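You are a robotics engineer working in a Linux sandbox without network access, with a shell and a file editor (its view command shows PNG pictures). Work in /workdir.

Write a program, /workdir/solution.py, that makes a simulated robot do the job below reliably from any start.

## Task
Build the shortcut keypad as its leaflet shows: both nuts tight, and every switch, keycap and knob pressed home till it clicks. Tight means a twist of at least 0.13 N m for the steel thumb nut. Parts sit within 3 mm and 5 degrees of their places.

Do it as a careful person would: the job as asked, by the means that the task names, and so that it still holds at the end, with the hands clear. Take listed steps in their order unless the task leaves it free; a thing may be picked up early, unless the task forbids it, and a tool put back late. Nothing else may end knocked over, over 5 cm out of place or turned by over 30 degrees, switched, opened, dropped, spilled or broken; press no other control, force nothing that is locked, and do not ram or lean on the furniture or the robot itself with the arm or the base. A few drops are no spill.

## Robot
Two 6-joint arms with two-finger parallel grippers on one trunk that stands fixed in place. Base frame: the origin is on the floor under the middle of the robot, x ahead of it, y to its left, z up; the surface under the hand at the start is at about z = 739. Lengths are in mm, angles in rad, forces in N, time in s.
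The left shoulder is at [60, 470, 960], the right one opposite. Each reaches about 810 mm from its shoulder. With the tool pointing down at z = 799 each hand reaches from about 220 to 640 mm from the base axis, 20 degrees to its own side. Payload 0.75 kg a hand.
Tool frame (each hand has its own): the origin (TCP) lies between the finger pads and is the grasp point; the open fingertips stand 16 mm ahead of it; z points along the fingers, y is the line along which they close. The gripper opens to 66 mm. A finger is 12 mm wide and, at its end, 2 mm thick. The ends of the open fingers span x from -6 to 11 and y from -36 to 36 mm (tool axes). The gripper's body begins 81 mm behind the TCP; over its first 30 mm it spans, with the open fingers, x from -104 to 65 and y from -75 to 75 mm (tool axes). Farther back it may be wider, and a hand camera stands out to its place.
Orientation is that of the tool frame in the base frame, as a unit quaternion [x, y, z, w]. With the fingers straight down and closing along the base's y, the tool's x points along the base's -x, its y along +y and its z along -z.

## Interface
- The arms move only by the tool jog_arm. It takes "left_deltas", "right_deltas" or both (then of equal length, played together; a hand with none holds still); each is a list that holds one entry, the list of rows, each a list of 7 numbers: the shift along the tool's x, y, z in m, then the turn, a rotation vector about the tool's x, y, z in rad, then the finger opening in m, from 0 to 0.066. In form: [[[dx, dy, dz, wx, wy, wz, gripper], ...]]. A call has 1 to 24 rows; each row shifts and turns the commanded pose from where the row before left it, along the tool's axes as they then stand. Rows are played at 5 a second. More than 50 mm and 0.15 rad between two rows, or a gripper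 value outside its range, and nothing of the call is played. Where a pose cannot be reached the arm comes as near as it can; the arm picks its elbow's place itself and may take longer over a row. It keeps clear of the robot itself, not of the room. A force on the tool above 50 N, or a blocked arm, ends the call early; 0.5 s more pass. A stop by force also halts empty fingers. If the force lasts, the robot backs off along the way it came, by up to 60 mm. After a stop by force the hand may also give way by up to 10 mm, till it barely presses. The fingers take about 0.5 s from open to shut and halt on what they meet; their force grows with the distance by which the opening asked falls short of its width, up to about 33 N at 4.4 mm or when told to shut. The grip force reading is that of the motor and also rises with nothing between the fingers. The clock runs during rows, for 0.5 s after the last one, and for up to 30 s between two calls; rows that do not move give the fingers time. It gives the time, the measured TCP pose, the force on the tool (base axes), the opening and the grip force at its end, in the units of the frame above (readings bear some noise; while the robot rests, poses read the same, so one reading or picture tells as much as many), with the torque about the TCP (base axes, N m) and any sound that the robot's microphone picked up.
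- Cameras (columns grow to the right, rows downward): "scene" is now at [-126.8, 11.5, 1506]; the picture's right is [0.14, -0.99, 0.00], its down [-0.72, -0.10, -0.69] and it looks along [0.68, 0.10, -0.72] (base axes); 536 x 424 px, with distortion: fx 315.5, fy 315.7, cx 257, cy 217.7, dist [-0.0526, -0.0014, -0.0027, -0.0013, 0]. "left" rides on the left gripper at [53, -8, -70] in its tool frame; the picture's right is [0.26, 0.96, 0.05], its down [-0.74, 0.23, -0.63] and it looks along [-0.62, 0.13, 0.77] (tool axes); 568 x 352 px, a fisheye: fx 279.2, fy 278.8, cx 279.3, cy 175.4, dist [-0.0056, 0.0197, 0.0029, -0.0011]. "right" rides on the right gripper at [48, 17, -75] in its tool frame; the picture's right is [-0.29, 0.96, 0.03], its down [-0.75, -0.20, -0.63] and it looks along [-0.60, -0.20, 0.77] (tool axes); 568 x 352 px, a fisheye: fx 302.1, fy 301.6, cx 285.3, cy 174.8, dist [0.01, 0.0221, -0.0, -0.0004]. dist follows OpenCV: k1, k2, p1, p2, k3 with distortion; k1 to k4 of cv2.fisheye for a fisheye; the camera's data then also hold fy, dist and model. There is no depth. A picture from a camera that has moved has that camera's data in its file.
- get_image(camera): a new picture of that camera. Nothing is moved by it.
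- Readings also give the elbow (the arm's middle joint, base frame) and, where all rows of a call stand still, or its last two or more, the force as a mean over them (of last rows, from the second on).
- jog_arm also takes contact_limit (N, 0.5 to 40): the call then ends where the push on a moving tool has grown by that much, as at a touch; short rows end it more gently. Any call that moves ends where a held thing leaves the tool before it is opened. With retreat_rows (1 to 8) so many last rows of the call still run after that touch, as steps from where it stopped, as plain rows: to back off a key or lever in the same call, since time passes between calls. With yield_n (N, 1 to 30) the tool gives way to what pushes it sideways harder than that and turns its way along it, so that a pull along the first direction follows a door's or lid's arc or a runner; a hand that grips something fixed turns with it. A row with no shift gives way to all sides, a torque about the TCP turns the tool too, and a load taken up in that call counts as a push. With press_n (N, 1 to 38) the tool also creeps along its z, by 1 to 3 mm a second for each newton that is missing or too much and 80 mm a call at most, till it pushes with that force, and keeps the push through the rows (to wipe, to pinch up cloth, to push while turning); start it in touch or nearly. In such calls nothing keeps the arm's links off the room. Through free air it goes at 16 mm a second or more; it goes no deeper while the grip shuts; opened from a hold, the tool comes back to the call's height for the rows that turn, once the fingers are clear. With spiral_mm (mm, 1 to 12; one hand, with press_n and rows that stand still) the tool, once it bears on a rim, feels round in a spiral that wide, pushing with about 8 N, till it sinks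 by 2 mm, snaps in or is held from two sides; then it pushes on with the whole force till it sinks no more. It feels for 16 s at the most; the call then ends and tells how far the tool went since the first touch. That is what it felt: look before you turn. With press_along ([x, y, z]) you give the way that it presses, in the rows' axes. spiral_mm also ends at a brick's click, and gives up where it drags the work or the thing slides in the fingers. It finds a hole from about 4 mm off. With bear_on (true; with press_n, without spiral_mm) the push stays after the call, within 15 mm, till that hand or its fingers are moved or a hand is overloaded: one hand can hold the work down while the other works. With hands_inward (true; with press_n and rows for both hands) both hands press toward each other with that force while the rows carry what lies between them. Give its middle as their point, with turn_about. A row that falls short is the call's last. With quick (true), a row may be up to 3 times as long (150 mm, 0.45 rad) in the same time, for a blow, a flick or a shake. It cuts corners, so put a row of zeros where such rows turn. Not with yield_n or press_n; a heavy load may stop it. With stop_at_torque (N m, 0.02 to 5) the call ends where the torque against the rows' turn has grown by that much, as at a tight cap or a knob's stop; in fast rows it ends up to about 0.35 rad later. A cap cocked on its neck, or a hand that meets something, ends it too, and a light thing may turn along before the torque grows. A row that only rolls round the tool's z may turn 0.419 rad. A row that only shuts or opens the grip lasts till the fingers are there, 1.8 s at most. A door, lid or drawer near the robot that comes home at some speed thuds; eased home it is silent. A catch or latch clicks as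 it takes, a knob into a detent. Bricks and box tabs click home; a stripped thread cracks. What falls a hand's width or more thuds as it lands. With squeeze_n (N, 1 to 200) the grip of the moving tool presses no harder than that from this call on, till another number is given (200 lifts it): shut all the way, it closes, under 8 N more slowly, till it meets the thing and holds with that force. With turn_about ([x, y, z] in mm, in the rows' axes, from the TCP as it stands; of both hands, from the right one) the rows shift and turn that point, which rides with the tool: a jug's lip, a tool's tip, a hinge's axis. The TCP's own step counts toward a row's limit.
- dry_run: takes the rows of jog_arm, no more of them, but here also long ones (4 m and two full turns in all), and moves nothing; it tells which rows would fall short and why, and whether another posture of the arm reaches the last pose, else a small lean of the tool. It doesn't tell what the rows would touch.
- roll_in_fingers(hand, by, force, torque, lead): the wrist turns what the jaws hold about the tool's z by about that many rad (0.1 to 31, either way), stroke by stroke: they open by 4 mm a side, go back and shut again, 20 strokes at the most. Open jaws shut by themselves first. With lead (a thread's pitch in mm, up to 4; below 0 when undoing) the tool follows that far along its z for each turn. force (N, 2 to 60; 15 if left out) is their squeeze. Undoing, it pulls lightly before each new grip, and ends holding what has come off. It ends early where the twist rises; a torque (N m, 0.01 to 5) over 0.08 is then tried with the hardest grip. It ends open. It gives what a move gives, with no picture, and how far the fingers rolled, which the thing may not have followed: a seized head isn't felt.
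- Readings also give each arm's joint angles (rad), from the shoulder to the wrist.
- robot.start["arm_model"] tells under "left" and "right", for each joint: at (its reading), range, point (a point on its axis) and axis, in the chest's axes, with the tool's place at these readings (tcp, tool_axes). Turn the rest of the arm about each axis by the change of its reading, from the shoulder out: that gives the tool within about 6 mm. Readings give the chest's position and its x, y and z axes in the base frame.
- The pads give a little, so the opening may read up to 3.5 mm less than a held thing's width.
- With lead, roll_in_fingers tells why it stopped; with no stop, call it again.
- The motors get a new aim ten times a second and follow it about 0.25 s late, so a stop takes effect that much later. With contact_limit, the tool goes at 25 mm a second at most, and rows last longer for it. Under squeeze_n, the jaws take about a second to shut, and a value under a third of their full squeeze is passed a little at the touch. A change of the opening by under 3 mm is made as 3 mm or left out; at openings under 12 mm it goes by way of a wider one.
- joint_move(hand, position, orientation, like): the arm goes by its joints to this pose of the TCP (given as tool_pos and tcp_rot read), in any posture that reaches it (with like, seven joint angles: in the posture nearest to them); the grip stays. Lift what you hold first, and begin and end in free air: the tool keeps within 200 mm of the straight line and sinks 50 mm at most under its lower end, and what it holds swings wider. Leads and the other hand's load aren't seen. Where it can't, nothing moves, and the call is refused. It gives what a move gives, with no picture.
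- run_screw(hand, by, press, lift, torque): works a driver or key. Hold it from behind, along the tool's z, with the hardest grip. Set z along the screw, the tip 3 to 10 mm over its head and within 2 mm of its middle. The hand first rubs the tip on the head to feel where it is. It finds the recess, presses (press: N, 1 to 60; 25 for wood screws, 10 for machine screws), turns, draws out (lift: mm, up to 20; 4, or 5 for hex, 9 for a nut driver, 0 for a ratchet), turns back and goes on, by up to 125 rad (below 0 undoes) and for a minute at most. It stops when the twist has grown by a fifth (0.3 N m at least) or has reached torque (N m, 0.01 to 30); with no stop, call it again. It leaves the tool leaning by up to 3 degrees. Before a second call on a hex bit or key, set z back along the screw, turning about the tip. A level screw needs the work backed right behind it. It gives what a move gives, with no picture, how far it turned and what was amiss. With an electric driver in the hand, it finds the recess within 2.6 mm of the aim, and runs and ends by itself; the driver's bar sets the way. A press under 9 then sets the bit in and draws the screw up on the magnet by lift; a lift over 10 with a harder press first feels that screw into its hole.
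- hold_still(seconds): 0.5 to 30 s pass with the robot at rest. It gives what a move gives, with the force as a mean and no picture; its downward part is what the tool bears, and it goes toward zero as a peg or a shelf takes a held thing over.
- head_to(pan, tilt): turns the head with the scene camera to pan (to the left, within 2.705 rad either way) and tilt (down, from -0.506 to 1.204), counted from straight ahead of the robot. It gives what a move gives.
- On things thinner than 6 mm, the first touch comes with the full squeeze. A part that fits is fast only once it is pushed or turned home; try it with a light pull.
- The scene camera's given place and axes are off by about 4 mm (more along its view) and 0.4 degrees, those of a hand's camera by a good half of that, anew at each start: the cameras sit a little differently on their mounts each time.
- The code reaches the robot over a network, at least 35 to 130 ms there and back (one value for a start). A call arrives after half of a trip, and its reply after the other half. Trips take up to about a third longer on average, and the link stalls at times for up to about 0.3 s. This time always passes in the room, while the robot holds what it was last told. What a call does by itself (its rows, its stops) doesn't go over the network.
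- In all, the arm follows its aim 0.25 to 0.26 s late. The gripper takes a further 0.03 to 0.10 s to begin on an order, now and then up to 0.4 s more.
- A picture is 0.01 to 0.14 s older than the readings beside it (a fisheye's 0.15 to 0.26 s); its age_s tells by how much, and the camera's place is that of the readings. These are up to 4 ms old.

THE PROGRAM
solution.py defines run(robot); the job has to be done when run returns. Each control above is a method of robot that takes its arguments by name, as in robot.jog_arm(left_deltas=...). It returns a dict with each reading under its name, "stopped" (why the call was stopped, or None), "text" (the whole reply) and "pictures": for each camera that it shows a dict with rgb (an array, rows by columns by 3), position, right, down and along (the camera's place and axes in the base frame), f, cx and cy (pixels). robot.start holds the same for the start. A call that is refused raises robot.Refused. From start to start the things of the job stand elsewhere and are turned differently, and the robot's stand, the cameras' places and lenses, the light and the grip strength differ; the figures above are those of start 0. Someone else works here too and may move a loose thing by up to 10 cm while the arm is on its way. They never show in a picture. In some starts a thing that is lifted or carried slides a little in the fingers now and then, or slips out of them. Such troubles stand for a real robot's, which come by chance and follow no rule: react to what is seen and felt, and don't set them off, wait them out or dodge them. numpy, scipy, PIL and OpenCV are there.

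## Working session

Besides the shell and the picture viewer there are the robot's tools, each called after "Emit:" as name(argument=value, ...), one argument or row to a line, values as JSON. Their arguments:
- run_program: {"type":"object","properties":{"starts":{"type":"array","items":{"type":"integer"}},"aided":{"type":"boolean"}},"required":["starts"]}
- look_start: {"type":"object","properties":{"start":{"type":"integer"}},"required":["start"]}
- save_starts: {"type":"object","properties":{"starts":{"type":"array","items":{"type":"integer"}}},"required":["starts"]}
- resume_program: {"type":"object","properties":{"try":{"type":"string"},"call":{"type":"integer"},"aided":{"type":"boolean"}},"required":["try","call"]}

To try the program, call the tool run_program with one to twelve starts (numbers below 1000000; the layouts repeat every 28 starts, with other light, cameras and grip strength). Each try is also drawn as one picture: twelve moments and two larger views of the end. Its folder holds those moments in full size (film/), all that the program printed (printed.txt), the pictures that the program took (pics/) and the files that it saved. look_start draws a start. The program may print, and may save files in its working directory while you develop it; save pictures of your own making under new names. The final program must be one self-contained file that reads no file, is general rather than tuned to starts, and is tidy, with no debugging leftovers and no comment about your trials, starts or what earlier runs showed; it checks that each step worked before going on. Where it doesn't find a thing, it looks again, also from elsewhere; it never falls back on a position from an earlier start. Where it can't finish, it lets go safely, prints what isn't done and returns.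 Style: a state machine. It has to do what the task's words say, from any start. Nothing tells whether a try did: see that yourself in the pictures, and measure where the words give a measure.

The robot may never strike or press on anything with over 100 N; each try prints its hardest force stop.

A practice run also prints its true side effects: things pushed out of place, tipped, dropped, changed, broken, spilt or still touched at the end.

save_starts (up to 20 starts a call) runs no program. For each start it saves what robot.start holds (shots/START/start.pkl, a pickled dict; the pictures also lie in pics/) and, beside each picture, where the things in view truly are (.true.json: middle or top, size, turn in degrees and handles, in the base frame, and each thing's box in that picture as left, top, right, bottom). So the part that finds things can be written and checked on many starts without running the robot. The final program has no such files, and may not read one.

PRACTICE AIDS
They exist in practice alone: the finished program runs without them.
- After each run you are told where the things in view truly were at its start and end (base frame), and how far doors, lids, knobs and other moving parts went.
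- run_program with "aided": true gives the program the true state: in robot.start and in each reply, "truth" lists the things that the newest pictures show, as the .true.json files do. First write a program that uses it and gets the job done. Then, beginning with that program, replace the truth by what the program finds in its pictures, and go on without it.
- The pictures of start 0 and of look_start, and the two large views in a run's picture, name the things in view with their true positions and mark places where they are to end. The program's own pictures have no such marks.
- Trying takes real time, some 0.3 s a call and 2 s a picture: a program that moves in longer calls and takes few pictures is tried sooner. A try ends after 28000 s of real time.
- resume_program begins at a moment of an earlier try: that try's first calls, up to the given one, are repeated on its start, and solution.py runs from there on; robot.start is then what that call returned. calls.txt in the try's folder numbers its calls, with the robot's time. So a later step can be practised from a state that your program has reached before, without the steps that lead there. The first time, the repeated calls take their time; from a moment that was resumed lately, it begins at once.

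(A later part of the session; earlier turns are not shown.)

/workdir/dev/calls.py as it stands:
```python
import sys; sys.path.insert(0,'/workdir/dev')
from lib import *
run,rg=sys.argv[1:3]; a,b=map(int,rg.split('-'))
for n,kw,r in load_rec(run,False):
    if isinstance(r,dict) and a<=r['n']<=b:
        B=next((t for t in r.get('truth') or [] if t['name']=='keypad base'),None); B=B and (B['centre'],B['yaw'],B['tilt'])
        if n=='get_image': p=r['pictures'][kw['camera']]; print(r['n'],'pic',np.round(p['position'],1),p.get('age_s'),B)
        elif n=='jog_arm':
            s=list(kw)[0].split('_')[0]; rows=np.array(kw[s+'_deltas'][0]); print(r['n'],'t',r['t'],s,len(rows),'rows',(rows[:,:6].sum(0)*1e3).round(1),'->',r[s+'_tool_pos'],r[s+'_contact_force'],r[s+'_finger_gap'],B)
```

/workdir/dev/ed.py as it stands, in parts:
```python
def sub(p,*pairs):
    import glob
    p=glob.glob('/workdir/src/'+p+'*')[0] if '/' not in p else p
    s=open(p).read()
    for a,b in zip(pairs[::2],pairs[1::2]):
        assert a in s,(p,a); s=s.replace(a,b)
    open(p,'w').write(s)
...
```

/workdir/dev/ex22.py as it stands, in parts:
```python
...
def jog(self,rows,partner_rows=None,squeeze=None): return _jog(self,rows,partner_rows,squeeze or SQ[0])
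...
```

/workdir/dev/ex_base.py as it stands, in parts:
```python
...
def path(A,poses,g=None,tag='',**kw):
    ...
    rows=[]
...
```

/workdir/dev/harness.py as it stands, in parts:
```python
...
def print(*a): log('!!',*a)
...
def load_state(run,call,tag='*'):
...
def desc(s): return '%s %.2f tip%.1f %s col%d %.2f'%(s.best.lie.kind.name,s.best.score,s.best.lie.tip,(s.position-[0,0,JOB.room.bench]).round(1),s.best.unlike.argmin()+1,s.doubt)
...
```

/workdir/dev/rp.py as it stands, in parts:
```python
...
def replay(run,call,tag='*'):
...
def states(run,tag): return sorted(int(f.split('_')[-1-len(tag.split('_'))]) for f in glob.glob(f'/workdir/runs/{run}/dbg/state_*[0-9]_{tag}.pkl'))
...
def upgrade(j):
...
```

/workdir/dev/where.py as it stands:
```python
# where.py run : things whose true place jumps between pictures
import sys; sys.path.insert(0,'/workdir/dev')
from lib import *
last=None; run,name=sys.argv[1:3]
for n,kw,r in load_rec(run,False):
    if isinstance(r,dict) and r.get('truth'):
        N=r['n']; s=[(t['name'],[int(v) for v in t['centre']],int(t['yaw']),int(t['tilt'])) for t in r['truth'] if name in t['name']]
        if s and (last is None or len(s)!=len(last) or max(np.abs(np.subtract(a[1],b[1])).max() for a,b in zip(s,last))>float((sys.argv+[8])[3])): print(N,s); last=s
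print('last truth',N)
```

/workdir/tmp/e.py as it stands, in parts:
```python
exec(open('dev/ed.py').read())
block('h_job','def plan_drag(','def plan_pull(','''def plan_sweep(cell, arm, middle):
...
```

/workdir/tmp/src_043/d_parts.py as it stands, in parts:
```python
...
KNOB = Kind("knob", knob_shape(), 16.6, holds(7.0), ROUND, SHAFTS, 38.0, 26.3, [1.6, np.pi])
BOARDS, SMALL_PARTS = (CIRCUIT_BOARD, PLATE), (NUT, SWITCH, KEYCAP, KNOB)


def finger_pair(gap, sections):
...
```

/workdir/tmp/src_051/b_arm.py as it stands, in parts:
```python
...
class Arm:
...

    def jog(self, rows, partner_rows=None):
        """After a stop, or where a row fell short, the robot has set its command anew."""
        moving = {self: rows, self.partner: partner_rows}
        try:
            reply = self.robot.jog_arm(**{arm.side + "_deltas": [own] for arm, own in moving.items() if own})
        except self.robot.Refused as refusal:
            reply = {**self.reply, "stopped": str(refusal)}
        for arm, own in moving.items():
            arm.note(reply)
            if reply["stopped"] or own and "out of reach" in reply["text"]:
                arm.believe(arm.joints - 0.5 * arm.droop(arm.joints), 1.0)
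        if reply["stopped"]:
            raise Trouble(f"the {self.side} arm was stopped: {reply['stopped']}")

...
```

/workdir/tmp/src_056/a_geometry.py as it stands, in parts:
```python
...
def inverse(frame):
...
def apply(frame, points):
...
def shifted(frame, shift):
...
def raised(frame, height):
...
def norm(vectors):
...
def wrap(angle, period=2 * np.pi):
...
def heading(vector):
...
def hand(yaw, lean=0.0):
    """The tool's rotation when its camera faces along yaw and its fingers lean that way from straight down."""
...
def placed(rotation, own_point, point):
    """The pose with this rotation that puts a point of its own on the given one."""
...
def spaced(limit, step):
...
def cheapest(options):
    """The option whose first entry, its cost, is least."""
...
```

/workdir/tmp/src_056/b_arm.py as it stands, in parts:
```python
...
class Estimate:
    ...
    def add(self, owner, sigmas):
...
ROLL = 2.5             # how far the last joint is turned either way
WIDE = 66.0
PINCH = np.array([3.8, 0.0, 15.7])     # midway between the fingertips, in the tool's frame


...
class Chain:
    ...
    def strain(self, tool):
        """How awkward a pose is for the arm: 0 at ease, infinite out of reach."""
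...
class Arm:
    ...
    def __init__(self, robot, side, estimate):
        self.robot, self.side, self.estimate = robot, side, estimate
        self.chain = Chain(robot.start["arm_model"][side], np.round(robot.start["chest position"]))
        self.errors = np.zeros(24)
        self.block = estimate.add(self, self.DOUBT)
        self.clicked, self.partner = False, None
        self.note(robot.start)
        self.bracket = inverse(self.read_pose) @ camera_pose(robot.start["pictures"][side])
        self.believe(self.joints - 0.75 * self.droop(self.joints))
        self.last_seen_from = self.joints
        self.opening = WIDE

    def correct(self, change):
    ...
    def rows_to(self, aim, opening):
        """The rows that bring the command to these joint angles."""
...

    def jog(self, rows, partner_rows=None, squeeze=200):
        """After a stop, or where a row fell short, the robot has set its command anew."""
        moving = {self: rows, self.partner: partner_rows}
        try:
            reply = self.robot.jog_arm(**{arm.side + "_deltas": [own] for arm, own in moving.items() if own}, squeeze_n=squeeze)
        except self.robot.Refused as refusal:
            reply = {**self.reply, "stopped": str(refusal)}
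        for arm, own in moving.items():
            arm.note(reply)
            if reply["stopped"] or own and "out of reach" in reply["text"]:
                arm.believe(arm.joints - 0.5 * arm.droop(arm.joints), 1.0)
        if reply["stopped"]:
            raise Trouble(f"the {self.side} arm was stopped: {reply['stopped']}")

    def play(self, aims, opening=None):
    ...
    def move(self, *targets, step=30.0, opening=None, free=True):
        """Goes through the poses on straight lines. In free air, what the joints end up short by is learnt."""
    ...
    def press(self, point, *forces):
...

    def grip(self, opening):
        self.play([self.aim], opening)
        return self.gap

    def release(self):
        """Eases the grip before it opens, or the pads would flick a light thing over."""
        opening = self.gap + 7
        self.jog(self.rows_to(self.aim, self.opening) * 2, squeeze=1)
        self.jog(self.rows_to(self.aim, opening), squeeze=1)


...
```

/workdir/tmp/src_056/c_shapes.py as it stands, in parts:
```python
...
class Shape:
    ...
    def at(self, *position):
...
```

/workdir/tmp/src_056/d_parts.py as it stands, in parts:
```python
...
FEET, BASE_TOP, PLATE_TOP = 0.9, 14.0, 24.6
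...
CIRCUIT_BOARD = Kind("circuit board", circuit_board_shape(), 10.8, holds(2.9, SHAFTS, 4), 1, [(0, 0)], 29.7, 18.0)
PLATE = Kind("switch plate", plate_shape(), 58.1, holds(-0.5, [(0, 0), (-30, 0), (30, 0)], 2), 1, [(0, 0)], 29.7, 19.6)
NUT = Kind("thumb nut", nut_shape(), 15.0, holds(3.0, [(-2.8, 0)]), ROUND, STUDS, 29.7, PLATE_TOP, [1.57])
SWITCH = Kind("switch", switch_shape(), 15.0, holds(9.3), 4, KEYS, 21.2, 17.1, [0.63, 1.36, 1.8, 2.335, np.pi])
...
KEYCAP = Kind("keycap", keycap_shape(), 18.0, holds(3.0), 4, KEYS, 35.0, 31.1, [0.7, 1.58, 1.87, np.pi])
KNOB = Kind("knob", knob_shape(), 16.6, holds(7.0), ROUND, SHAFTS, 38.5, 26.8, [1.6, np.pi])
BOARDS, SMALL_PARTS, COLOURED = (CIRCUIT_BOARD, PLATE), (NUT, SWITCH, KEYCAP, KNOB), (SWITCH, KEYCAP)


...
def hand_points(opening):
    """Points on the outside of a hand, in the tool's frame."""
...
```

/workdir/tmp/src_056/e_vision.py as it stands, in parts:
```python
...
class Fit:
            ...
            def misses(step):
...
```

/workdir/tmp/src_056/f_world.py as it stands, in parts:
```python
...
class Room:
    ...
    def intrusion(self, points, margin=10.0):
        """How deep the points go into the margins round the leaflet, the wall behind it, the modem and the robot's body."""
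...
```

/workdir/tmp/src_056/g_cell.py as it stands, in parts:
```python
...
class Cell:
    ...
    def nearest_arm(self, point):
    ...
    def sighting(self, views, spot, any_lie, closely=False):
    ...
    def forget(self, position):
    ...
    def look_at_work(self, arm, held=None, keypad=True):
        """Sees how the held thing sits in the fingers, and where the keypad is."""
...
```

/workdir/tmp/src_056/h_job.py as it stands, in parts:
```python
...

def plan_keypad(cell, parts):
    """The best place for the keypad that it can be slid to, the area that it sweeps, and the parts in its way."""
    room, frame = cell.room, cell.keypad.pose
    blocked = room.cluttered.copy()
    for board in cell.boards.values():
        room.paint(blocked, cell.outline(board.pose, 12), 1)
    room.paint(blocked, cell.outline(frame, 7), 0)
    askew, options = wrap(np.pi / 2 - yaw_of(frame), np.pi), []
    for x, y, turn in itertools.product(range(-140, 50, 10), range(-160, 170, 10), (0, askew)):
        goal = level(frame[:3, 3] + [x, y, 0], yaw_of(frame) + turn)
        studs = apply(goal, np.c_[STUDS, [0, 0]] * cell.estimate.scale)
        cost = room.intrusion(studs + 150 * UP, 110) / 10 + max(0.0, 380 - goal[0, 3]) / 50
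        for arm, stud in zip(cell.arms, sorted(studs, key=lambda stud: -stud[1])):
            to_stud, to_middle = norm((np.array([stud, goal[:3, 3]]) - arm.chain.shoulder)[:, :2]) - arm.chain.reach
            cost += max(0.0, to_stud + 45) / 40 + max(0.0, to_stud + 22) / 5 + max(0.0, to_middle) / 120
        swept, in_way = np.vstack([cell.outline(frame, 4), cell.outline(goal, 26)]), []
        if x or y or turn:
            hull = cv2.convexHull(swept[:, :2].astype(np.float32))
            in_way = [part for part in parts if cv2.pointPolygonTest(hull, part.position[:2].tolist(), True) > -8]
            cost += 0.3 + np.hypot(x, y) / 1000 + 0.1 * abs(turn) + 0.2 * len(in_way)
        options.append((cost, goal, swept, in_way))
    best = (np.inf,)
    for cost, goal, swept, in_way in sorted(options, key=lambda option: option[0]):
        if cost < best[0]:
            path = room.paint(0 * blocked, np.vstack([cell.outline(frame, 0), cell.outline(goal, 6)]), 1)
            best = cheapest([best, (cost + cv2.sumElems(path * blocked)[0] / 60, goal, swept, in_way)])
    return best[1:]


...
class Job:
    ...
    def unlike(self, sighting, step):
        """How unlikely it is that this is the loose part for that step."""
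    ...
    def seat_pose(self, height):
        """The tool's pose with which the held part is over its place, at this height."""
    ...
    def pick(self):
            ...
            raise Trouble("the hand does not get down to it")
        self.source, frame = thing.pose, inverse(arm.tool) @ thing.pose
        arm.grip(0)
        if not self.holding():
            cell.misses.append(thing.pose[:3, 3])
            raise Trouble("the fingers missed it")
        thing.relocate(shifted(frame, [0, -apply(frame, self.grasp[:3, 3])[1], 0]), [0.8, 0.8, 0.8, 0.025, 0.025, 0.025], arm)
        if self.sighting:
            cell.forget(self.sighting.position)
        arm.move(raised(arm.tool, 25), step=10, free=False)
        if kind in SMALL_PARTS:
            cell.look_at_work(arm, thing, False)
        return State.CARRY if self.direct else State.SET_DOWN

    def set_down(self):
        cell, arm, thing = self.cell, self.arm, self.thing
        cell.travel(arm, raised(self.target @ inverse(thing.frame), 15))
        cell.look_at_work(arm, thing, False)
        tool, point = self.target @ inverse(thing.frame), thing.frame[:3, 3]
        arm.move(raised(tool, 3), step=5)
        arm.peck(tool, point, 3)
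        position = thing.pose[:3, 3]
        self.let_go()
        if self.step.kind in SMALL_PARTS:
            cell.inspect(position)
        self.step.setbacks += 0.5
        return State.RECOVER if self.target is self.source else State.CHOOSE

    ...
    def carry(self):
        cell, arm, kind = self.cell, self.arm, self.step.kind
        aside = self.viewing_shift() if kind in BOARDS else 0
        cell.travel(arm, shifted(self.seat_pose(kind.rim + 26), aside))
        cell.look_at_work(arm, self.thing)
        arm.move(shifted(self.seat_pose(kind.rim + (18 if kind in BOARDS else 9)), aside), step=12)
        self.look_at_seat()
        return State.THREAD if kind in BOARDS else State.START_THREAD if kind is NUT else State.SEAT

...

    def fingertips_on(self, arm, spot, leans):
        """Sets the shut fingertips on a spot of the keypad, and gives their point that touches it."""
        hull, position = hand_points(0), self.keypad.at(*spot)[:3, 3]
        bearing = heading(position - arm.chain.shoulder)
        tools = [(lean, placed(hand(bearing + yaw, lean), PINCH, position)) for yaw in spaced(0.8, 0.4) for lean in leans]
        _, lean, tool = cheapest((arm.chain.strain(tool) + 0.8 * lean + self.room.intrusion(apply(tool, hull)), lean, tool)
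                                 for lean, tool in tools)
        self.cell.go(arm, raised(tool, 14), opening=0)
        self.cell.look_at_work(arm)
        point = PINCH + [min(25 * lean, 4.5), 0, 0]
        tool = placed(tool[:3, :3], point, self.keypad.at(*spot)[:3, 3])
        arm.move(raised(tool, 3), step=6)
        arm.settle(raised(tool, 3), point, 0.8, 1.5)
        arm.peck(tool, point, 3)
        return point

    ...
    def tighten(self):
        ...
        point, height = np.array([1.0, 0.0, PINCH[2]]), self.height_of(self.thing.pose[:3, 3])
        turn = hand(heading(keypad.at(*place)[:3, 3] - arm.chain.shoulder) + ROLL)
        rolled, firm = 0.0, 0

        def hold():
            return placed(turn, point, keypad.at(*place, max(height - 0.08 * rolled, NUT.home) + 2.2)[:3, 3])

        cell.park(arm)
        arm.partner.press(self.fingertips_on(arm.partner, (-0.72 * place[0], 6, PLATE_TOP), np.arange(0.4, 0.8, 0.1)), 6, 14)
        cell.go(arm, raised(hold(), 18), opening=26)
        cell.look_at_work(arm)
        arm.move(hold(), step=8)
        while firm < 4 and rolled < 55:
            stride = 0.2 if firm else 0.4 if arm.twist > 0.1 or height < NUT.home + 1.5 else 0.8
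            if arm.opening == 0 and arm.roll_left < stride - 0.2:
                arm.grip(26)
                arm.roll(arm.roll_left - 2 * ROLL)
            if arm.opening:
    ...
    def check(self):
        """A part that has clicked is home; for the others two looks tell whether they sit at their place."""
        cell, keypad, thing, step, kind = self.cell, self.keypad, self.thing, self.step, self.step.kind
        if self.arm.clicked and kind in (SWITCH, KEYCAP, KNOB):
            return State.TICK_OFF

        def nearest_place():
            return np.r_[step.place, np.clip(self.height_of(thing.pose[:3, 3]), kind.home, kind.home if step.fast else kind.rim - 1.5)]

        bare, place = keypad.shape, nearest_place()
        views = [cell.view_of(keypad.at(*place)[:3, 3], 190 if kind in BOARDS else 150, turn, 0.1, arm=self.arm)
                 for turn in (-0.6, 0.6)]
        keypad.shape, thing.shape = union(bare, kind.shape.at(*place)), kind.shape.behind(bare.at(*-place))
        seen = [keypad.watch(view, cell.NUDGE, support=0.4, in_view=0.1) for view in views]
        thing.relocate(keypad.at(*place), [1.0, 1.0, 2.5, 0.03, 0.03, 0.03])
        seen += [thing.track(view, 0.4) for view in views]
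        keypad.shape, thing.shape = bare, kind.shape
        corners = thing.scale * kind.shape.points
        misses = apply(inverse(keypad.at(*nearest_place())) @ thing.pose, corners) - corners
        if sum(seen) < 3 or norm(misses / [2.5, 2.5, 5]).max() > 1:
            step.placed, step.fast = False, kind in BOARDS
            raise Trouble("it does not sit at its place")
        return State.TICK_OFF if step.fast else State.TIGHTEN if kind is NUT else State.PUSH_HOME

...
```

```bash
cd /workdir && python3 - <<'E'
exec(open('dev/ed.py').read())
sub('b_arm','''WIDE = 66.0
''','''WIDE = 66.0
FIRM, LIGHT = 200, 2   # the fingers' squeeze; a firm one shoots a small part off if it slips
''','''        self.opening = WIDE
''','''        self.opening, self.squeeze = WIDE, FIRM
''','''    def jog(self, rows, partner_rows=None, squeeze=200):''','''    def jog(self, rows, partner_rows=None):''',
'''        try:
            reply = self.robot.jog_arm(**{arm.side + "_deltas": [own] for arm, own in moving.items() if own}, squeeze_n=squeeze)''',
'''        try:
            reply = self.robot.jog_arm(**{arm.side + "_deltas": [own] for arm, own in moving.items() if own}, squeeze_n=self.squeeze)''',
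'''    def grip(self, opening):
        self.play([self.aim], opening)
        return self.gap
''','''    def grip(self, opening):
        self.squeeze = FIRM
        self.play([self.aim], opening)
''','''        opening = self.gap + 7
        self.jog(self.rows_to(self.aim, self.opening) * 2, squeeze=1)
        self.jog(self.rows_to(self.aim, opening), squeeze=1)
''','''        opening, self.squeeze = self.gap + 7, 1
        self.play([self.aim] * 2)
        self.play([self.aim], opening)
        self.squeeze = FIRM
''')
sub('h_job','''            cell.forget(self.sighting.position)
        arm.move(raised(arm.tool, 25), step=10, free=False)''','''            cell.forget(self.sighting.position)
        if kind in PUSH_FITS:
            arm.squeeze = LIGHT
        arm.move(raised(arm.tool, 25), step=10, free=False)''',
'''        tool, point = self.target @ inverse(thing.frame), thing.frame[:3, 3]
''','''        tool, point, arm.squeeze = self.target @ inverse(thing.frame), thing.frame[:3, 3], FIRM
''','''        cell.look_at_work(arm, self.thing)
        arm.move(shifted(self.seat_pose(kind.rim + (18''','''        cell.look_at_work(arm, self.thing)
        arm.squeeze = FIRM
        arm.move(shifted(self.seat_pose(kind.rim + (18''',
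'''self.arm.clicked and kind in (SWITCH, KEYCAP, KNOB):''','''self.arm.clicked and kind in PUSH_FITS:''',
'''    def fingertips_on(self, arm, spot, leans):
        """Sets the shut fingertips on a spot of the keypad, and gives their point that touches it."""
        hull, position = hand_points(0), self.keypad.at(*spot)[:3, 3]
        bearing = heading(position - arm.chain.shoulder)
        tools = [(lean, placed(hand(bearing + yaw, lean), PINCH, position)) for yaw in spaced(0.8, 0.4) for lean in leans]
        _, lean, tool = cheapest((arm.chain.strain(tool) + 0.8 * lean + self.room.intrusion(apply(tool, hull)), lean, tool)
                                 for lean, tool in tools)
''','''    def fingertips_on(self, arm, spot, leans, partner_at=None):
        """Sets the shut fingertips on a spot of the keypad, and gives their point that touches it."""
        lean, tool = plan_push(self.cell, arm, self.keypad.at(*spot)[:3, 3], leans, partner_at)
''','''def plan_keypad(cell, parts):''','''def plan_push(cell, arm, position, leans, partner_at):
    """The lean and the pose with which a hand best pushes on a spot, leaving the other one room to roll where that is at work."""
    hull, bearing, options = hand_points(0), heading(position - arm.chain.shoulder), []
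    for yaw, lean in itertools.product(spaced(1.0, 0.2), leans):
        tool = placed(hand(bearing + yaw, lean), PINCH, position)
        points = apply(tool, hull)
        crowding = 0 if partner_at is None else max(0.0, 150 - norm((points - partner_at)[hull[:, 2] < -55, :2]).min())
        options.append((arm.chain.strain(tool) + 0.8 * lean + cell.room.intrusion(points) + (crowding / 15) ** 2, lean, tool))
    return cheapest(options)[1:]


def plan_keypad(cell, parts):''',
'''        arm.partner.press(self.fingertips_on(arm.partner, (-0.72 * place[0], 6, PLATE_TOP), np.arange(0.4, 0.8, 0.1)), 6, 14)
''','''        far_end = (-0.72 * place[0], 6, PLATE_TOP)
        arm.partner.press(self.fingertips_on(arm.partner, far_end, np.arange(0.4, 0.8, 0.1), hold()[:3, 3]), 6, 14)
''','''        if sum(seen) < 3 or norm(misses / [2.5, 2.5, 5]).max() > 1:
''','''        higher = 1.8 + 0.3 * step.setbacks if kind is NUT and step.fast else 5
        if sum(seen) < 3 or norm(misses / [2.5, 2.5, 5]).max() > 1 or misses[:, 2].mean() > higher:
''')
sub('d_parts','''BOARDS, SMALL_PARTS, COLOURED = (CIRCUIT_BOARD, PLATE), (NUT, SWITCH, KEYCAP, KNOB), (SWITCH, KEYCAP)
''','''BOARDS, SMALL_PARTS = (CIRCUIT_BOARD, PLATE), (NUT, SWITCH, KEYCAP, KNOB)
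PUSH_FITS, COLOURED = (SWITCH, KEYCAP, KNOB), (SWITCH, KEYCAP)
''')
E
grep -n "\.grip(" src/*.py | grep -v "^\S*\s*arm.grip\|^\S*\s*self.grip"; cat src/a_geometry.py | sed -n 1,133p | grep -n -A8 "^def hand"; cat dev/rp.py | head -60; sed -i 's/lambda s,r,o:o==0 and JOB.state.name!=.TIGHTEN. and log(.   gap.,r)/lambda s,r,o:o==0 and JOB.state.name!="TIGHTEN" and log("   gap",s.gap)/' dev/harness.py; echo "Arm.squeeze=200" >> dev/harness.py; grep -n "'grip'" dev/harness.py
```

```text
105:def hand(yaw, lean=0.0):
106-    """The tool's rotation when its camera faces along yaw and its fingers lean that way from straight down."""
107-    return rot_z(yaw) @ rot([0.0, -lean, 0.0]) @ TOOL_DOWN
108-
109-
110-def placed(rotation, own_point, point):
111-    """The pose with this rotation that puts a point of its own on the given one."""
112-    return pose(rotation, point - rotation @ np.asarray(own_point, float))
113-
# offline replay: feeds recorded replies to a saved job state (valid while the calls' kinds stay the same)
exec(open('/workdir/dev/off.py').read())
for _f in ('rec','harness'): exec(compile(open(f'/workdir/dev/{_f}.py').read(),_f,'exec'))
class Done(Exception): pass
_RECS={}
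def calls_of(run):
    if run not in _RECS: _RECS.clear(); _RECS[run]={r['n']:(n,kw,r) for n,kw,r in load_rec(run,False) if isinstance(r,dict)}
    return _RECS[run]
class Replay:
    class Refused(Exception): pass
    def __init__(s,run,n): s.C=calls_of(run); s.n=n; s.t=0; s.truth=None; s.fits=[]
    def put(s,name,kw,r): s.fits.append((kw,r))
    def __getattr__(s,name):
        if name.startswith('__'): raise AttributeError(name)
        def f(**kw):
            s.n+=1; n,_,r=s.C[s.n]
            if n!=name: raise Done((s.n,n,name))
            s.t=r.get('t',s.t); s.truth=r.get('truth') or s.truth
            return {**r,'pictures':{k:{**c,'rgb':cv2.imdecode(c['png'],1)} for k,c in r['pictures'].items()}}
        return f
def replay(run,call,tag='*'):
    global ROBOT,OUT,JOB
    ROBOT=Replay(run,call); OUT=sys.stdout if os.environ.get("V") else open(os.devnull,"w"); JOB=load_state(run,call,tag); return JOB
def view_at(job,n):
    C=ROBOT.C; arm=next(a for a in job.cell.arms if a.side==C[n][1]['camera']); m=max(k for k in C if k<n and C[k][0]=='jog_arm')
    arm.note(C[m][2]); ROBOT.n=n-1; return job.cell.look(arm)
def states(run,tag): return sorted(int(f.split('_')[-1-len(tag.split('_'))]) for f in glob.glob(f'/workdir/runs/{run}/dbg/state_*[0-9]_{tag}.pkl'))
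def survey_views(run,k=0):
    a=states(run,'SURVEY')[k]; b=min(n for n in states(run,'CHOOSE') if n>a); j=replay(run,b,'CHOOSE'); C=ROBOT.C
    V=[]
    for n in range(a+1,b+1):
        if C[n][0]=='get_image': V.append(view_at(j,n)); V[-1].n=n
    return j,V
def upgrade(j):
    r=j.room
    if getattr(r,'modem',None) is None: r.note_leaflet(r.leaflet,r.leaflet_width)
    return j
Thing.last_seen=None; Step.pushes=0
Step.others=None
54:_wrap(Arm,'grip',lambda s,r,o:o==0 and JOB.state.name!="TIGHTEN" and log("   gap",s.gap))
```

```bash
cd /workdir && diff -r tmp/src_056 src | head -120; tail -3 dev/harness.py
```

```text
diff -r tmp/src_056/b_arm.py src/b_arm.py
48a49
> FIRM, LIGHT = 200, 2   # the fingers' squeeze; a firm one shoots a small part off if it slips
157c158
<         self.opening = WIDE
---
>         self.opening, self.squeeze = WIDE, FIRM
223c224
<     def jog(self, rows, partner_rows=None, squeeze=200):
---
>     def jog(self, rows, partner_rows=None):
227c228
<             reply = self.robot.jog_arm(**{arm.side + "_deltas": [own] for arm, own in moving.items() if own}, squeeze_n=squeeze)
---
>             reply = self.robot.jog_arm(**{arm.side + "_deltas": [own] for arm, own in moving.items() if own}, squeeze_n=self.squeeze)
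346a348
>         self.squeeze = FIRM
348d349
<         return self.gap
352,354c353,356
<         opening = self.gap + 7
<         self.jog(self.rows_to(self.aim, self.opening) * 2, squeeze=1)
<         self.jog(self.rows_to(self.aim, opening), squeeze=1)
---
>         opening, self.squeeze = self.gap + 7, 1
>         self.play([self.aim] * 2)
>         self.play([self.aim], opening)
>         self.squeeze = FIRM
diff -r tmp/src_056/d_parts.py src/d_parts.py
99c99,100
< BOARDS, SMALL_PARTS, COLOURED = (CIRCUIT_BOARD, PLATE), (NUT, SWITCH, KEYCAP, KNOB), (SWITCH, KEYCAP)
---
> BOARDS, SMALL_PARTS = (CIRCUIT_BOARD, PLATE), (NUT, SWITCH, KEYCAP, KNOB)
> PUSH_FITS, COLOURED = (SWITCH, KEYCAP, KNOB), (SWITCH, KEYCAP)
diff -r tmp/src_056/h_job.py src/h_job.py
84a85,95
> def plan_push(cell, arm, position, leans, partner_at):
>     """The lean and the pose with which a hand best pushes on a spot, leaving the other one room to roll where that is at work."""
>     hull, bearing, options = hand_points(0), heading(position - arm.chain.shoulder), []
>     for yaw, lean in itertools.product(spaced(1.0, 0.2), leans):
>         tool = placed(hand(bearing + yaw, lean), PINCH, position)
>         points = apply(tool, hull)
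>         crowding = 0 if partner_at is None else max(0.0, 150 - norm((points - partner_at)[hull[:, 2] < -55, :2]).min())
>         options.append((arm.chain.strain(tool) + 0.8 * lean + cell.room.intrusion(points) + (crowding / 15) ** 2, lean, tool))
>     return cheapest(options)[1:]
> 
> 
405a417,418
>         if kind in PUSH_FITS:
>             arm.squeeze = LIGHT
415c428
<         tool, point = self.target @ inverse(thing.frame), thing.frame[:3, 3]
---
>         tool, point, arm.squeeze = self.target @ inverse(thing.frame), thing.frame[:3, 3], FIRM
440a454
>         arm.squeeze = FIRM
529c543
<     def fingertips_on(self, arm, spot, leans):
---
>     def fingertips_on(self, arm, spot, leans, partner_at=None):
531,535c545
<         hull, position = hand_points(0), self.keypad.at(*spot)[:3, 3]
<         bearing = heading(position - arm.chain.shoulder)
<         tools = [(lean, placed(hand(bearing + yaw, lean), PINCH, position)) for yaw in spaced(0.8, 0.4) for lean in leans]
<         _, lean, tool = cheapest((arm.chain.strain(tool) + 0.8 * lean + self.room.intrusion(apply(tool, hull)), lean, tool)
<                                  for lean, tool in tools)
---
>         lean, tool = plan_push(self.cell, arm, self.keypad.at(*spot)[:3, 3], leans, partner_at)
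588c598,599
<         arm.partner.press(self.fingertips_on(arm.partner, (-0.72 * place[0], 6, PLATE_TOP), np.arange(0.4, 0.8, 0.1)), 6, 14)
---
>         far_end = (-0.72 * place[0], 6, PLATE_TOP)
>         arm.partner.press(self.fingertips_on(arm.partner, far_end, np.arange(0.4, 0.8, 0.1), hold()[:3, 3]), 6, 14)
616c627
<         if self.arm.clicked and kind in (SWITCH, KEYCAP, KNOB):
---
>         if self.arm.clicked and kind in PUSH_FITS:
632c643,644
<         if sum(seen) < 3 or norm(misses / [2.5, 2.5, 5]).max() > 1:
---
>         higher = 1.8 + 0.3 * step.setbacks if kind is NUT and step.fast else 5
>         if sum(seen) < 3 or norm(misses / [2.5, 2.5, 5]).max() > 1 or misses[:, 2].mean() > higher:
Thing.last_seen=None; Step.pushes=0
Step.others=None
Arm.squeeze=200
```

```bash
cd /workdir && cat > dev/clr.py <<'E'
exec(open('/workdir/dev/rp.py').read())
for run in sorted(os.path.basename(d) for a in sys.argv[1:] for d in glob.glob('/workdir/runs/%s*'%a)):
    seen=set()
    for n in states(run,'TIGHTEN'):
        ROBOT=None
        try: j=upgrade(load_state(run,n,'TIGHTEN'))
        except Exception as e: print(run,'x',e); break
        if j.step.number in seen: continue
        seen.add(j.step.number); k=j.keypad; place=j.step.place; nut=k.at(*place,27)[:3,3]; arm=j.cell.nearest_arm(nut).partner
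        pos=k.at(-0.72*place[0],6,PLATE_TOP)[:3,3]
        lean,tool=plan_push(j.cell,arm,pos,np.arange(0.4,0.8,0.1),nut); hull=hand_points(0)
        print(run,j.step,arm.side,'lean %.1f yaw %.1f clear %.0f strain %.2f'%(lean,wrap(heading(-tool[:3,0])-heading(pos-arm.chain.shoulder)),norm((apply(tool,hull)-nut)[hull[:,2]<-55,:2]).min(),arm.chain.strain(tool)))
E
python3 dev/clr.py 056 051_start5[0-3]
```

```text
Traceback (most recent call last):
  File "/workdir/dev/clr.py", line 12, in <module>
    print(run,j.step,arm.side,'lean %.1f yaw %.1f clear %.0f strain %.2f'%(lean,wrap(heading(-tool[:3,0])-heading(pos-arm.chain.shoulder)),norm((apply(tool,hull)-nut)[hull[:,2]<-55,:2]).min(),arm.chain.strain(tool)))
    ~~~~~^^^^^^^^^^^^^^^^^^^^^^^^^^^^^^^^^^^^^^^^^^^^^^^^^^^^^^^^^^^^^^^^^^^^^^^^^^^^^^^^^^^^^^^^^^^^^^^^^^^^^^^^^^^^^^^^^^^^^^^^^^^^^^^^^^^^^^^^^^^^^^^^^^^^^^^^^^^^^^^^^^^^^^^^^^^^^^^^^^^^^^^^^^^^^^^^^^^^^^^^^^^^^^^
  File "harness", line 6, in print
    try: j=upgrade(load_state(run,n,'TIGHTEN'))
           ^^^^^^^^^^^^
  File "harness", line 5, in log
    ROBOT=None
    
AttributeError: 'NoneType' object has no attribute 'n'
```

```bash
cd /workdir && sed -i 's/ print(/ builtins.print(/' dev/clr.py && python3 dev/clr.py 056 051_start5[0-9] | cut -c5-
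```

```text
start50 thumb nut 1 right lean 0.6 yaw 0.8 clear 147 strain 0.03
start50 thumb nut 2 left lean 0.6 yaw -0.6 clear 147 strain 0.03
start51 thumb nut 1 right lean 0.7 yaw 0.6 clear 158 strain 0.03
start51 thumb nut 2 left lean 0.7 yaw -0.8 clear 157 strain 0.04
start52 thumb nut 1 right lean 0.7 yaw 1.0 clear 155 strain 0.04
start52 thumb nut 2 left lean 0.7 yaw -0.6 clear 160 strain 0.03
start53 thumb nut 1 right lean 0.7 yaw 0.8 clear 152 strain 0.03
start53 thumb nut 2 left lean 0.7 yaw -0.6 clear 149 strain 0.03
start54 thumb nut 1 left lean 0.6 yaw -0.8 clear 146 strain 0.03
start54 thumb nut 2 right lean 0.7 yaw 0.4 clear 156 strain 0.03
start55 thumb nut 1 right lean 0.7 yaw 0.6 clear 151 strain 0.04
start55 thumb nut 2 left lean 0.7 yaw -0.6 clear 152 strain 0.03
start56 thumb nut 1 right lean 0.7 yaw 0.6 clear 156 strain 0.04
start56 thumb nut 2 left lean 0.7 yaw -0.6 clear 155 strain 0.03
start57 thumb nut 1 right lean 0.7 yaw 0.6 clear 160 strain 0.04
start57 thumb nut 2 left lean 0.6 yaw -0.8 clear 146 strain 0.03
start62 thumb nut 1 right lean 0.7 yaw 0.6 clear 158 strain 0.03
start62 thumb nut 2 left lean 0.7 yaw -0.4 clear 154 strain 0.03
start63 thumb nut 1 right lean 0.7 yaw 1.0 clear 149 strain 0.04
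start63 thumb nut 2 left lean 0.7 yaw -0.6 clear 146 strain 0.04
start64 thumb nut 1 right lean 0.6 yaw 0.6 clear 149 strain 0.03
start64 thumb nut 2 left lean 0.6 yaw -0.8 clear 149 strain 0.04
start65 thumb nut 1 left lean 0.7 yaw -0.8 clear 152 strain 0.04
start65 thumb nut 2 right lean 0.7 yaw 0.6 clear 150 strain 0.03
start66 thumb nut 1 right lean 0.7 yaw 0.6 clear 161 strain 0.04
start66 thumb nut 2 left lean 0.7 yaw -0.8 clear 160 strain 0.04
start67 thumb nut 1 left lean 0.6 yaw -0.6 clear 148 strain 0.03
start67 thumb nut 2 right lean 0.6 yaw 1.0 clear 148 strain 0.04
start69 thumb nut 1 right lean 0.6 yaw 0.6 clear 147 strain 0.03
start69 thumb nut 2 left lean 0.6 yaw -0.6 clear 147 strain 0.03
start84 thumb nut 1 right lean 0.7 yaw 0.6 clear 157 strain 0.04
start84 thumb nut 2 left lean 0.7 yaw -0.6 clear 156 strain 0.04
start96 thumb nut 1 right lean 0.7 yaw 0.6 clear 152 strain 0.03
start96 thumb nut 2 left lean 0.7 yaw -0.8 clear 151 strain 0.04
```

```bash
cd /workdir && sed -i 's/max(0.0, 150 - norm((points - partner_at)/max(0.0, 140 - norm((points - partner_at)/' src/h_job.py && bash dev/w.sh 056_start96 640 900 "move \|fit \|CARRY" | head -70; cat dev/zm.py | head -30
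```

```text
646 inspect switch 0.65 tip0.0 [589. 262.1 3.8] col4 0.80
646 SURVEY switch 2
700 parts 15 of 97 missing [] worst 1.02 scale 0.927
700 FIND switch 2
708 inspect switch 0.70 tip0.0 [589.1 262.4 3.8] col4 0.70
708 PLAN left via [336. 281.] lean -0.70 at [583. 271. 756.] hind 0.52
708 PICK switch 2
709 >> left hand out of reach, approached as far as the arm can: row 18 (row 18: the arm can't take that pose from this 
721 gap 10.7
723 at [335.2 -398.3 -761.1 0.1 -0.5 -47.3] None
723 SET_DOWN switch 2
724 >> stopped in row 7 (left hand): the held thing left the tool; the commanded pose is now the measured one
724 !! switch 2: the left arm was stopped: stopped in row 7 (left hand): the held thing left the tool; the commanded pos
724 RECOVER switch 2
737 inspect switch -0.20 tip1.8 [473.1 262.1 7.3] col7 2.54
737 FIND switch 2
745 inspect thumb nut 0.00 tip0.0 [182. 197.3 -3.8] col1 2.18
745 SURVEY switch 2
797 parts 15 of 111 missing [] worst 1.14 scale 0.927
797 FIND switch 2
805 inspect thumb nut -0.00 tip1.6 [203.1 127.2 2.9] col1 2.81
813 inspect thumb nut -0.07 tip1.6 [180.2 40.9 3.5] col1 2.38
820 inspect switch 0.74 tip2.3 [628.3 349.4 1.3] col6 0.50
820 PLAN left via [317. 69.] lean 0.25 at [628. 348. 754.] hind 0.65
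820 PICK switch 2
829 gap 13.3
831 at [772.5 -430.1 280.1 30.6 44.3 6.3] | pink key 627 348 z20 yaw89 tilt124
831 SET_DOWN switch 2
834 at [772. -24.6 194.9 -88. -0.5 18.7] | pink key 307 66 z11 yaw27 tilt77
846 inspect switch 0.74 tip1.4 [310.6 65.3 -0.1] col6 0.54
846 FIND switch 2
852 inspect switch 0.77 tip1.4 [310.8 65.4 -0.1] col6 0.43
858 inspect thumb nut -0.36 tip0.0 [613. 315.8 0.7] col1 3.28
865 inspect thumb nut 0.28 tip1.6 [296.9 -43.3 -1.4] col1 1.55
873 inspect thumb nut 0.25 tip1.6 [430.4 146.4 5.3] col1 1.59
880 inspect switch 0.07 tip0.0 [527.5 -415.3 -0.3] col5 1.67
887 inspect knob -0.51 tip0.0 [192.7 -43.2 9.7] col1 2.71
887 SURVEY switch 2
# zm.py run name mm cols calls... : zoom on the true place of a thing
exec(open('/workdir/dev/rp.py').read())
run,name,mm,cols=sys.argv[1],sys.argv[2],float(sys.argv[3]),int(sys.argv[4]); C=calls_of(run); ims=[]
want=[n for a in sys.argv[5:] for n in range(int(a.split('-')[0]),int(a.split('-')[-1])+1) if n in C and C[n][0]=='get_image']
S=sorted((int(f.split('state_')[1].split('_')[0]) for f in glob.glob(f'/workdir/runs/{run}/dbg/state_*')))
for n in want:
    j=replay(run,max(s for s in S if s<=max(n,S[1])))
    if ',' in name: p=np.array(list(map(float,name.split(','))))
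    else: p=np.array(min(((abs(k-n+0.5),t['centre']) for k in C for t in C[k][2].get('truth') or [] if name in t['name']))[1])
    v=view_at(j,n); q=apply(inverse(v.camera),p); z=unit(q); up=v.camera[:3,:3].T@UP; x=unit(np.cross(z,up)); 
    im,_=v.flatten(pose(np.stack([x,np.cross(z,x),z],1),q),(110,110),mm/220); im=np.ascontiguousarray((255*(im/255)**0.7).clip(0,255).astype(np.uint8))
    cv2.putText(im,str(n),(2,12),0,0.45,(255,255,0)); ims.append(im)
save('m.png',grid(ims,cols))
```

```bash
cd /workdir && python3 dev/where.py 056_start96 "orange key s" 4 | tail; python3 dev/where.py 056_start96 "pink key s" 4 | tail -5;  python3 dev/where.py 056_start96 "yellow key s" 4 | tail -5; cat > tmp/a.py <<'E'
exec(open('/workdir/dev/rp.py').read())
run='056_start96'
for n in states(run,'CHOOSE'):
    if n>790 and n<1200:
        j=replay(run,n,'CHOOSE'); 
        builtins.print(n,[desc(s)+' u%.2f'%j.unlike(s,j.steps[0]) for s in j.cell.sightings if norm(s.position[:2]-[568,340])<35])
E
python3 tmp/a.py; python3 dev/zm.py 056_start96 570,335,750 130 5 702-708 786-797
```

```text
6 [('orange key switch', [588, 263, 739], 14, 0)]
716 [('orange key switch', [585, 284, 735], 14, 123)]
731 [('orange key switch', [567, 322, 735], 31, 76)]
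777 [('orange key switch', [574, 351, 735], 148, 101)]
last truth 1864
1322 [('pink key switch', [390, -5, 767], -90, 3)]
1324 [('pink key switch', [393, -6, 757], -90, 3)]
1677 [('pink key switch', [393, -1, 753], -89, 0)]
1832 [('pink key switch', [390, 4, 753], -88, 0)]
last truth 1864
1160 [('yellow key switch', [396, 60, 757], 0, 1)]
1326 [('yellow key switch', [391, 62, 753], 0, 0)]
1757 [('yellow key switch', [393, 67, 753], 2, 0)]
1804 [('yellow key switch', [388, 70, 753], 2, 0)]
last truth 1864
797 ['switch 0.60 tip0.0 [555.2 353.3   1. ] col3 0.79 u1.64']
846 ['switch 0.60 tip0.0 [555.2 353.3   1. ] col3 0.79 u1.64']
938 ['switch 0.63 tip0.0 [554.9 353.    1.4] col3 0.72 u1.48']
1038 ['switch 0.59 tip3.1 [555.8 352.7  -4.3] col1 0.92 u0.92']
1137 ['switch 0.68 tip0.0 [555.5 353.3   0.3] col3 0.64 u0.64']
1171 []
```

View /workdir/tmp/m.png

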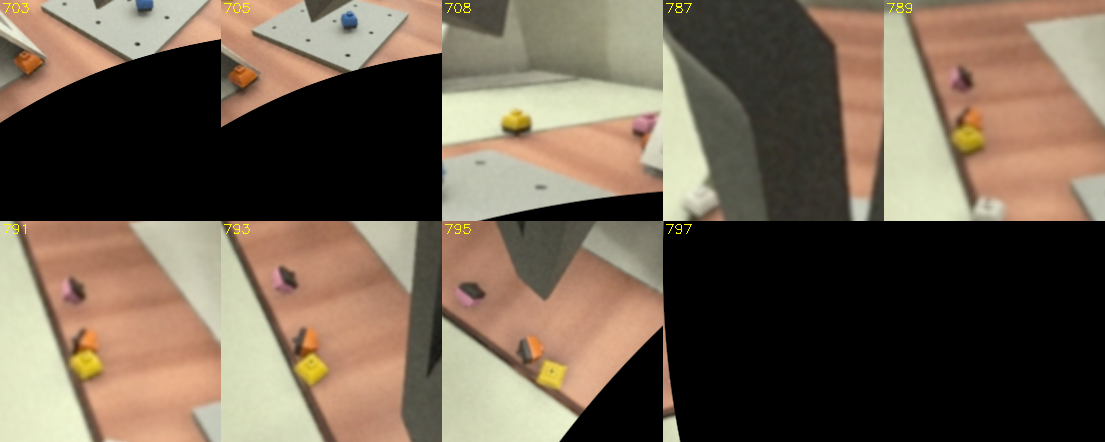

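```bash
cd /workdir && python3 dev/calls.py 056_start96 709-722 | cut -c1-150; python3 dev/show.py 056_start96 3 0.8 708,712,714,716,718,723 plain 2>&1 | tail -3; head -20 dev/show.py
```

```text
709 t 1187.6 left 22 rows [ -110.5    71.6   -13.3  -177.7  1144.6 -1909.4] -> [447.6, 251.1, 808.2] [6.9, -4.8, -5.7] 27.8 ([408.0, 38.0, 742.0], -90
710 t 1191.0 left 14 rows [  33.3 -113.4   54.9 -218.   207.1 -340.6] -> [585.1, 272.2, 811.6] [-7.4, 0.8, 3.4] 27.8 ([408.0, 38.0, 742.0], -90.0, 0)
711 pic [585.8 283.5 895.8] 0.157 ([408.0, 38.0, 742.0], -90.0, 0)
712 t 1193.0 left 6 rows [-26.2   7.5  28.3 -20.7 -25.8  19. ] -> [581.2, 271.2, 772.3] [-7.7, 1.8, 4.0] 27.8 ([408.0, 38.0, 742.0], -90.0, 0)
713 pic [583.7 281.  856.3] 0.159 ([408.0, 38.0, 742.0], -90.0, 0)
714 t 1194.7 left 5 rows [-15.7  -0.9  15.2   3.9  -2.1  -4.8] -> [580.0, 272.4, 750.4] [-8.4, 2.4, 4.5] 27.8 ([408.0, 38.0, 742.0], -90.0, 0)
715 pic [582.9 281.8 835. ] 0.171 ([408.0, 38.0, 742.0], -90.0, 0)
716 t 1195.8 left 2 rows [ 16.2  -3.6 -12.1  13.3  20.9   7.5] -> [579.3, 273.1, 749.4] [-2.1, 1.0, -4.2] 27.8 ([408.0, 38.0, 742.0], -90.0, 0)
717 t 1196.7 left 2 rows [ 1.2  0.  -0.2  1.4  2.9  2.3] -> [578.7, 272.0, 748.9] [-1.7, 2.1, -4.2] 27.8 ([408.0, 38.0, 742.0], -90.0, 0)
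718 t 1197.7 left 2 rows [ 0.4 -0.6 -0.6  4.2 -3.5  1.6] -> [578.9, 272.4, 748.8] [2.2, -0.7, -4.6] 27.8 ([408.0, 38.0, 742.0], -90.0, 0)
719 t 1198.7 left 2 rows [ 0.8 -0.5 -0.5  2.4  1.1 -4. ] -> [579.8, 272.1, 749.9] [1.2, 0.3, -4.7] 27.8 ([408.0, 38.0, 742.0], -90.0, 0)
720 t 1199.7 left 2 rows [ 0.  -0.2  0.   1.3 -0.9  7.3] -> [580.8, 271.8, 750.8] [3.8, 0.3, -5.7] 28.1 ([408.0, 38.0, 742.0], -90.0, 0)
721 t 1200.6 left 1 rows [0. 0. 0. 0. 0. 0.] -> [580.1, 269.7, 753.1] [2.2, -0.2, 0.4] 10.7 ([408.0, 38.0, 742.0], -90.0, 0)
722 t 1202.2 left 5 rows [ 16.3   3.9 -19.4 -13.8  -0.1   4.6] -> [577.5, 268.4, 773.5] [10.1, -2.8, -9.5] 10.1 ([408.0, 38.0, 742.0], -90.0, 0)
    return _nx.concatenate(arrs, 0, dtype=dtype, casting=casting)
           ~~~~~~~~~~~~~~~^^^^^^^^^^^^^^^^^^^^^^^^^^^^^^^^^^^^^^^
ValueError: need at least one array to concatenate
# usage: show.py run cols scale [crop x,y,r] n1 n2 ... | a-b  : pictures by call number with fits drawn
import sys; sys.path.insert(0,'/workdir/dev')
from lib import *
run,cols,k=sys.argv[1],int(sys.argv[2]),float(sys.argv[3]); args=sys.argv[4:]; crop=None; plain='plain' in args; args=[a for a in args if a!='plain']
if ',' in args[0]: crop=list(map(float,args.pop(0).split(',')))
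want=set()
for a in args: want|=set(range(int(a.split('-')[0]),int(a.split('-')[-1])+1))
P={};F={}
for name,kw,r in load_rec(run,False):
    if name=='get_image' and r['n'] in want: P[r['n']]=(kw['camera'],cv2.imdecode(r['pictures'][kw['camera']]['png'],1))
    if name=='fit' and kw['n'] in want and not plain: F.setdefault(kw['n'],[]).append((kw,r))
ims=[]
for n,(cam,rgb) in sorted(P.items()):
    dots=[]
    for kw,(u,h) in F.get(n,[]): dots+=[(u[h>0.4],(0,255,0)),(u[h<=0.4],(255,0,0))]
    if cam=='scene': rgb=cv2.resize(rgb,(568,449))[50:402][::-1,::-1]; dots=[]
    c,r=((284,176),(284,176)) if crop is None else ((568-crop[0],352-crop[1]),(crop[2],crop[-1]))
    ims.append(zoom(rgb,c,r,k,text=f'{n} {cam} '+' '.join('%s %.2f'%(kw['name'],kw['s']) for kw,_ in F.get(n,[])),dots=dots))
save('m.png',grid(ims,cols)); print(sorted(P))
```

```bash
cd /workdir && python3 dev/show.py 056_start96 2 1.0 711 713 715 723
```

```text
[711, 713, 715, 723]
```

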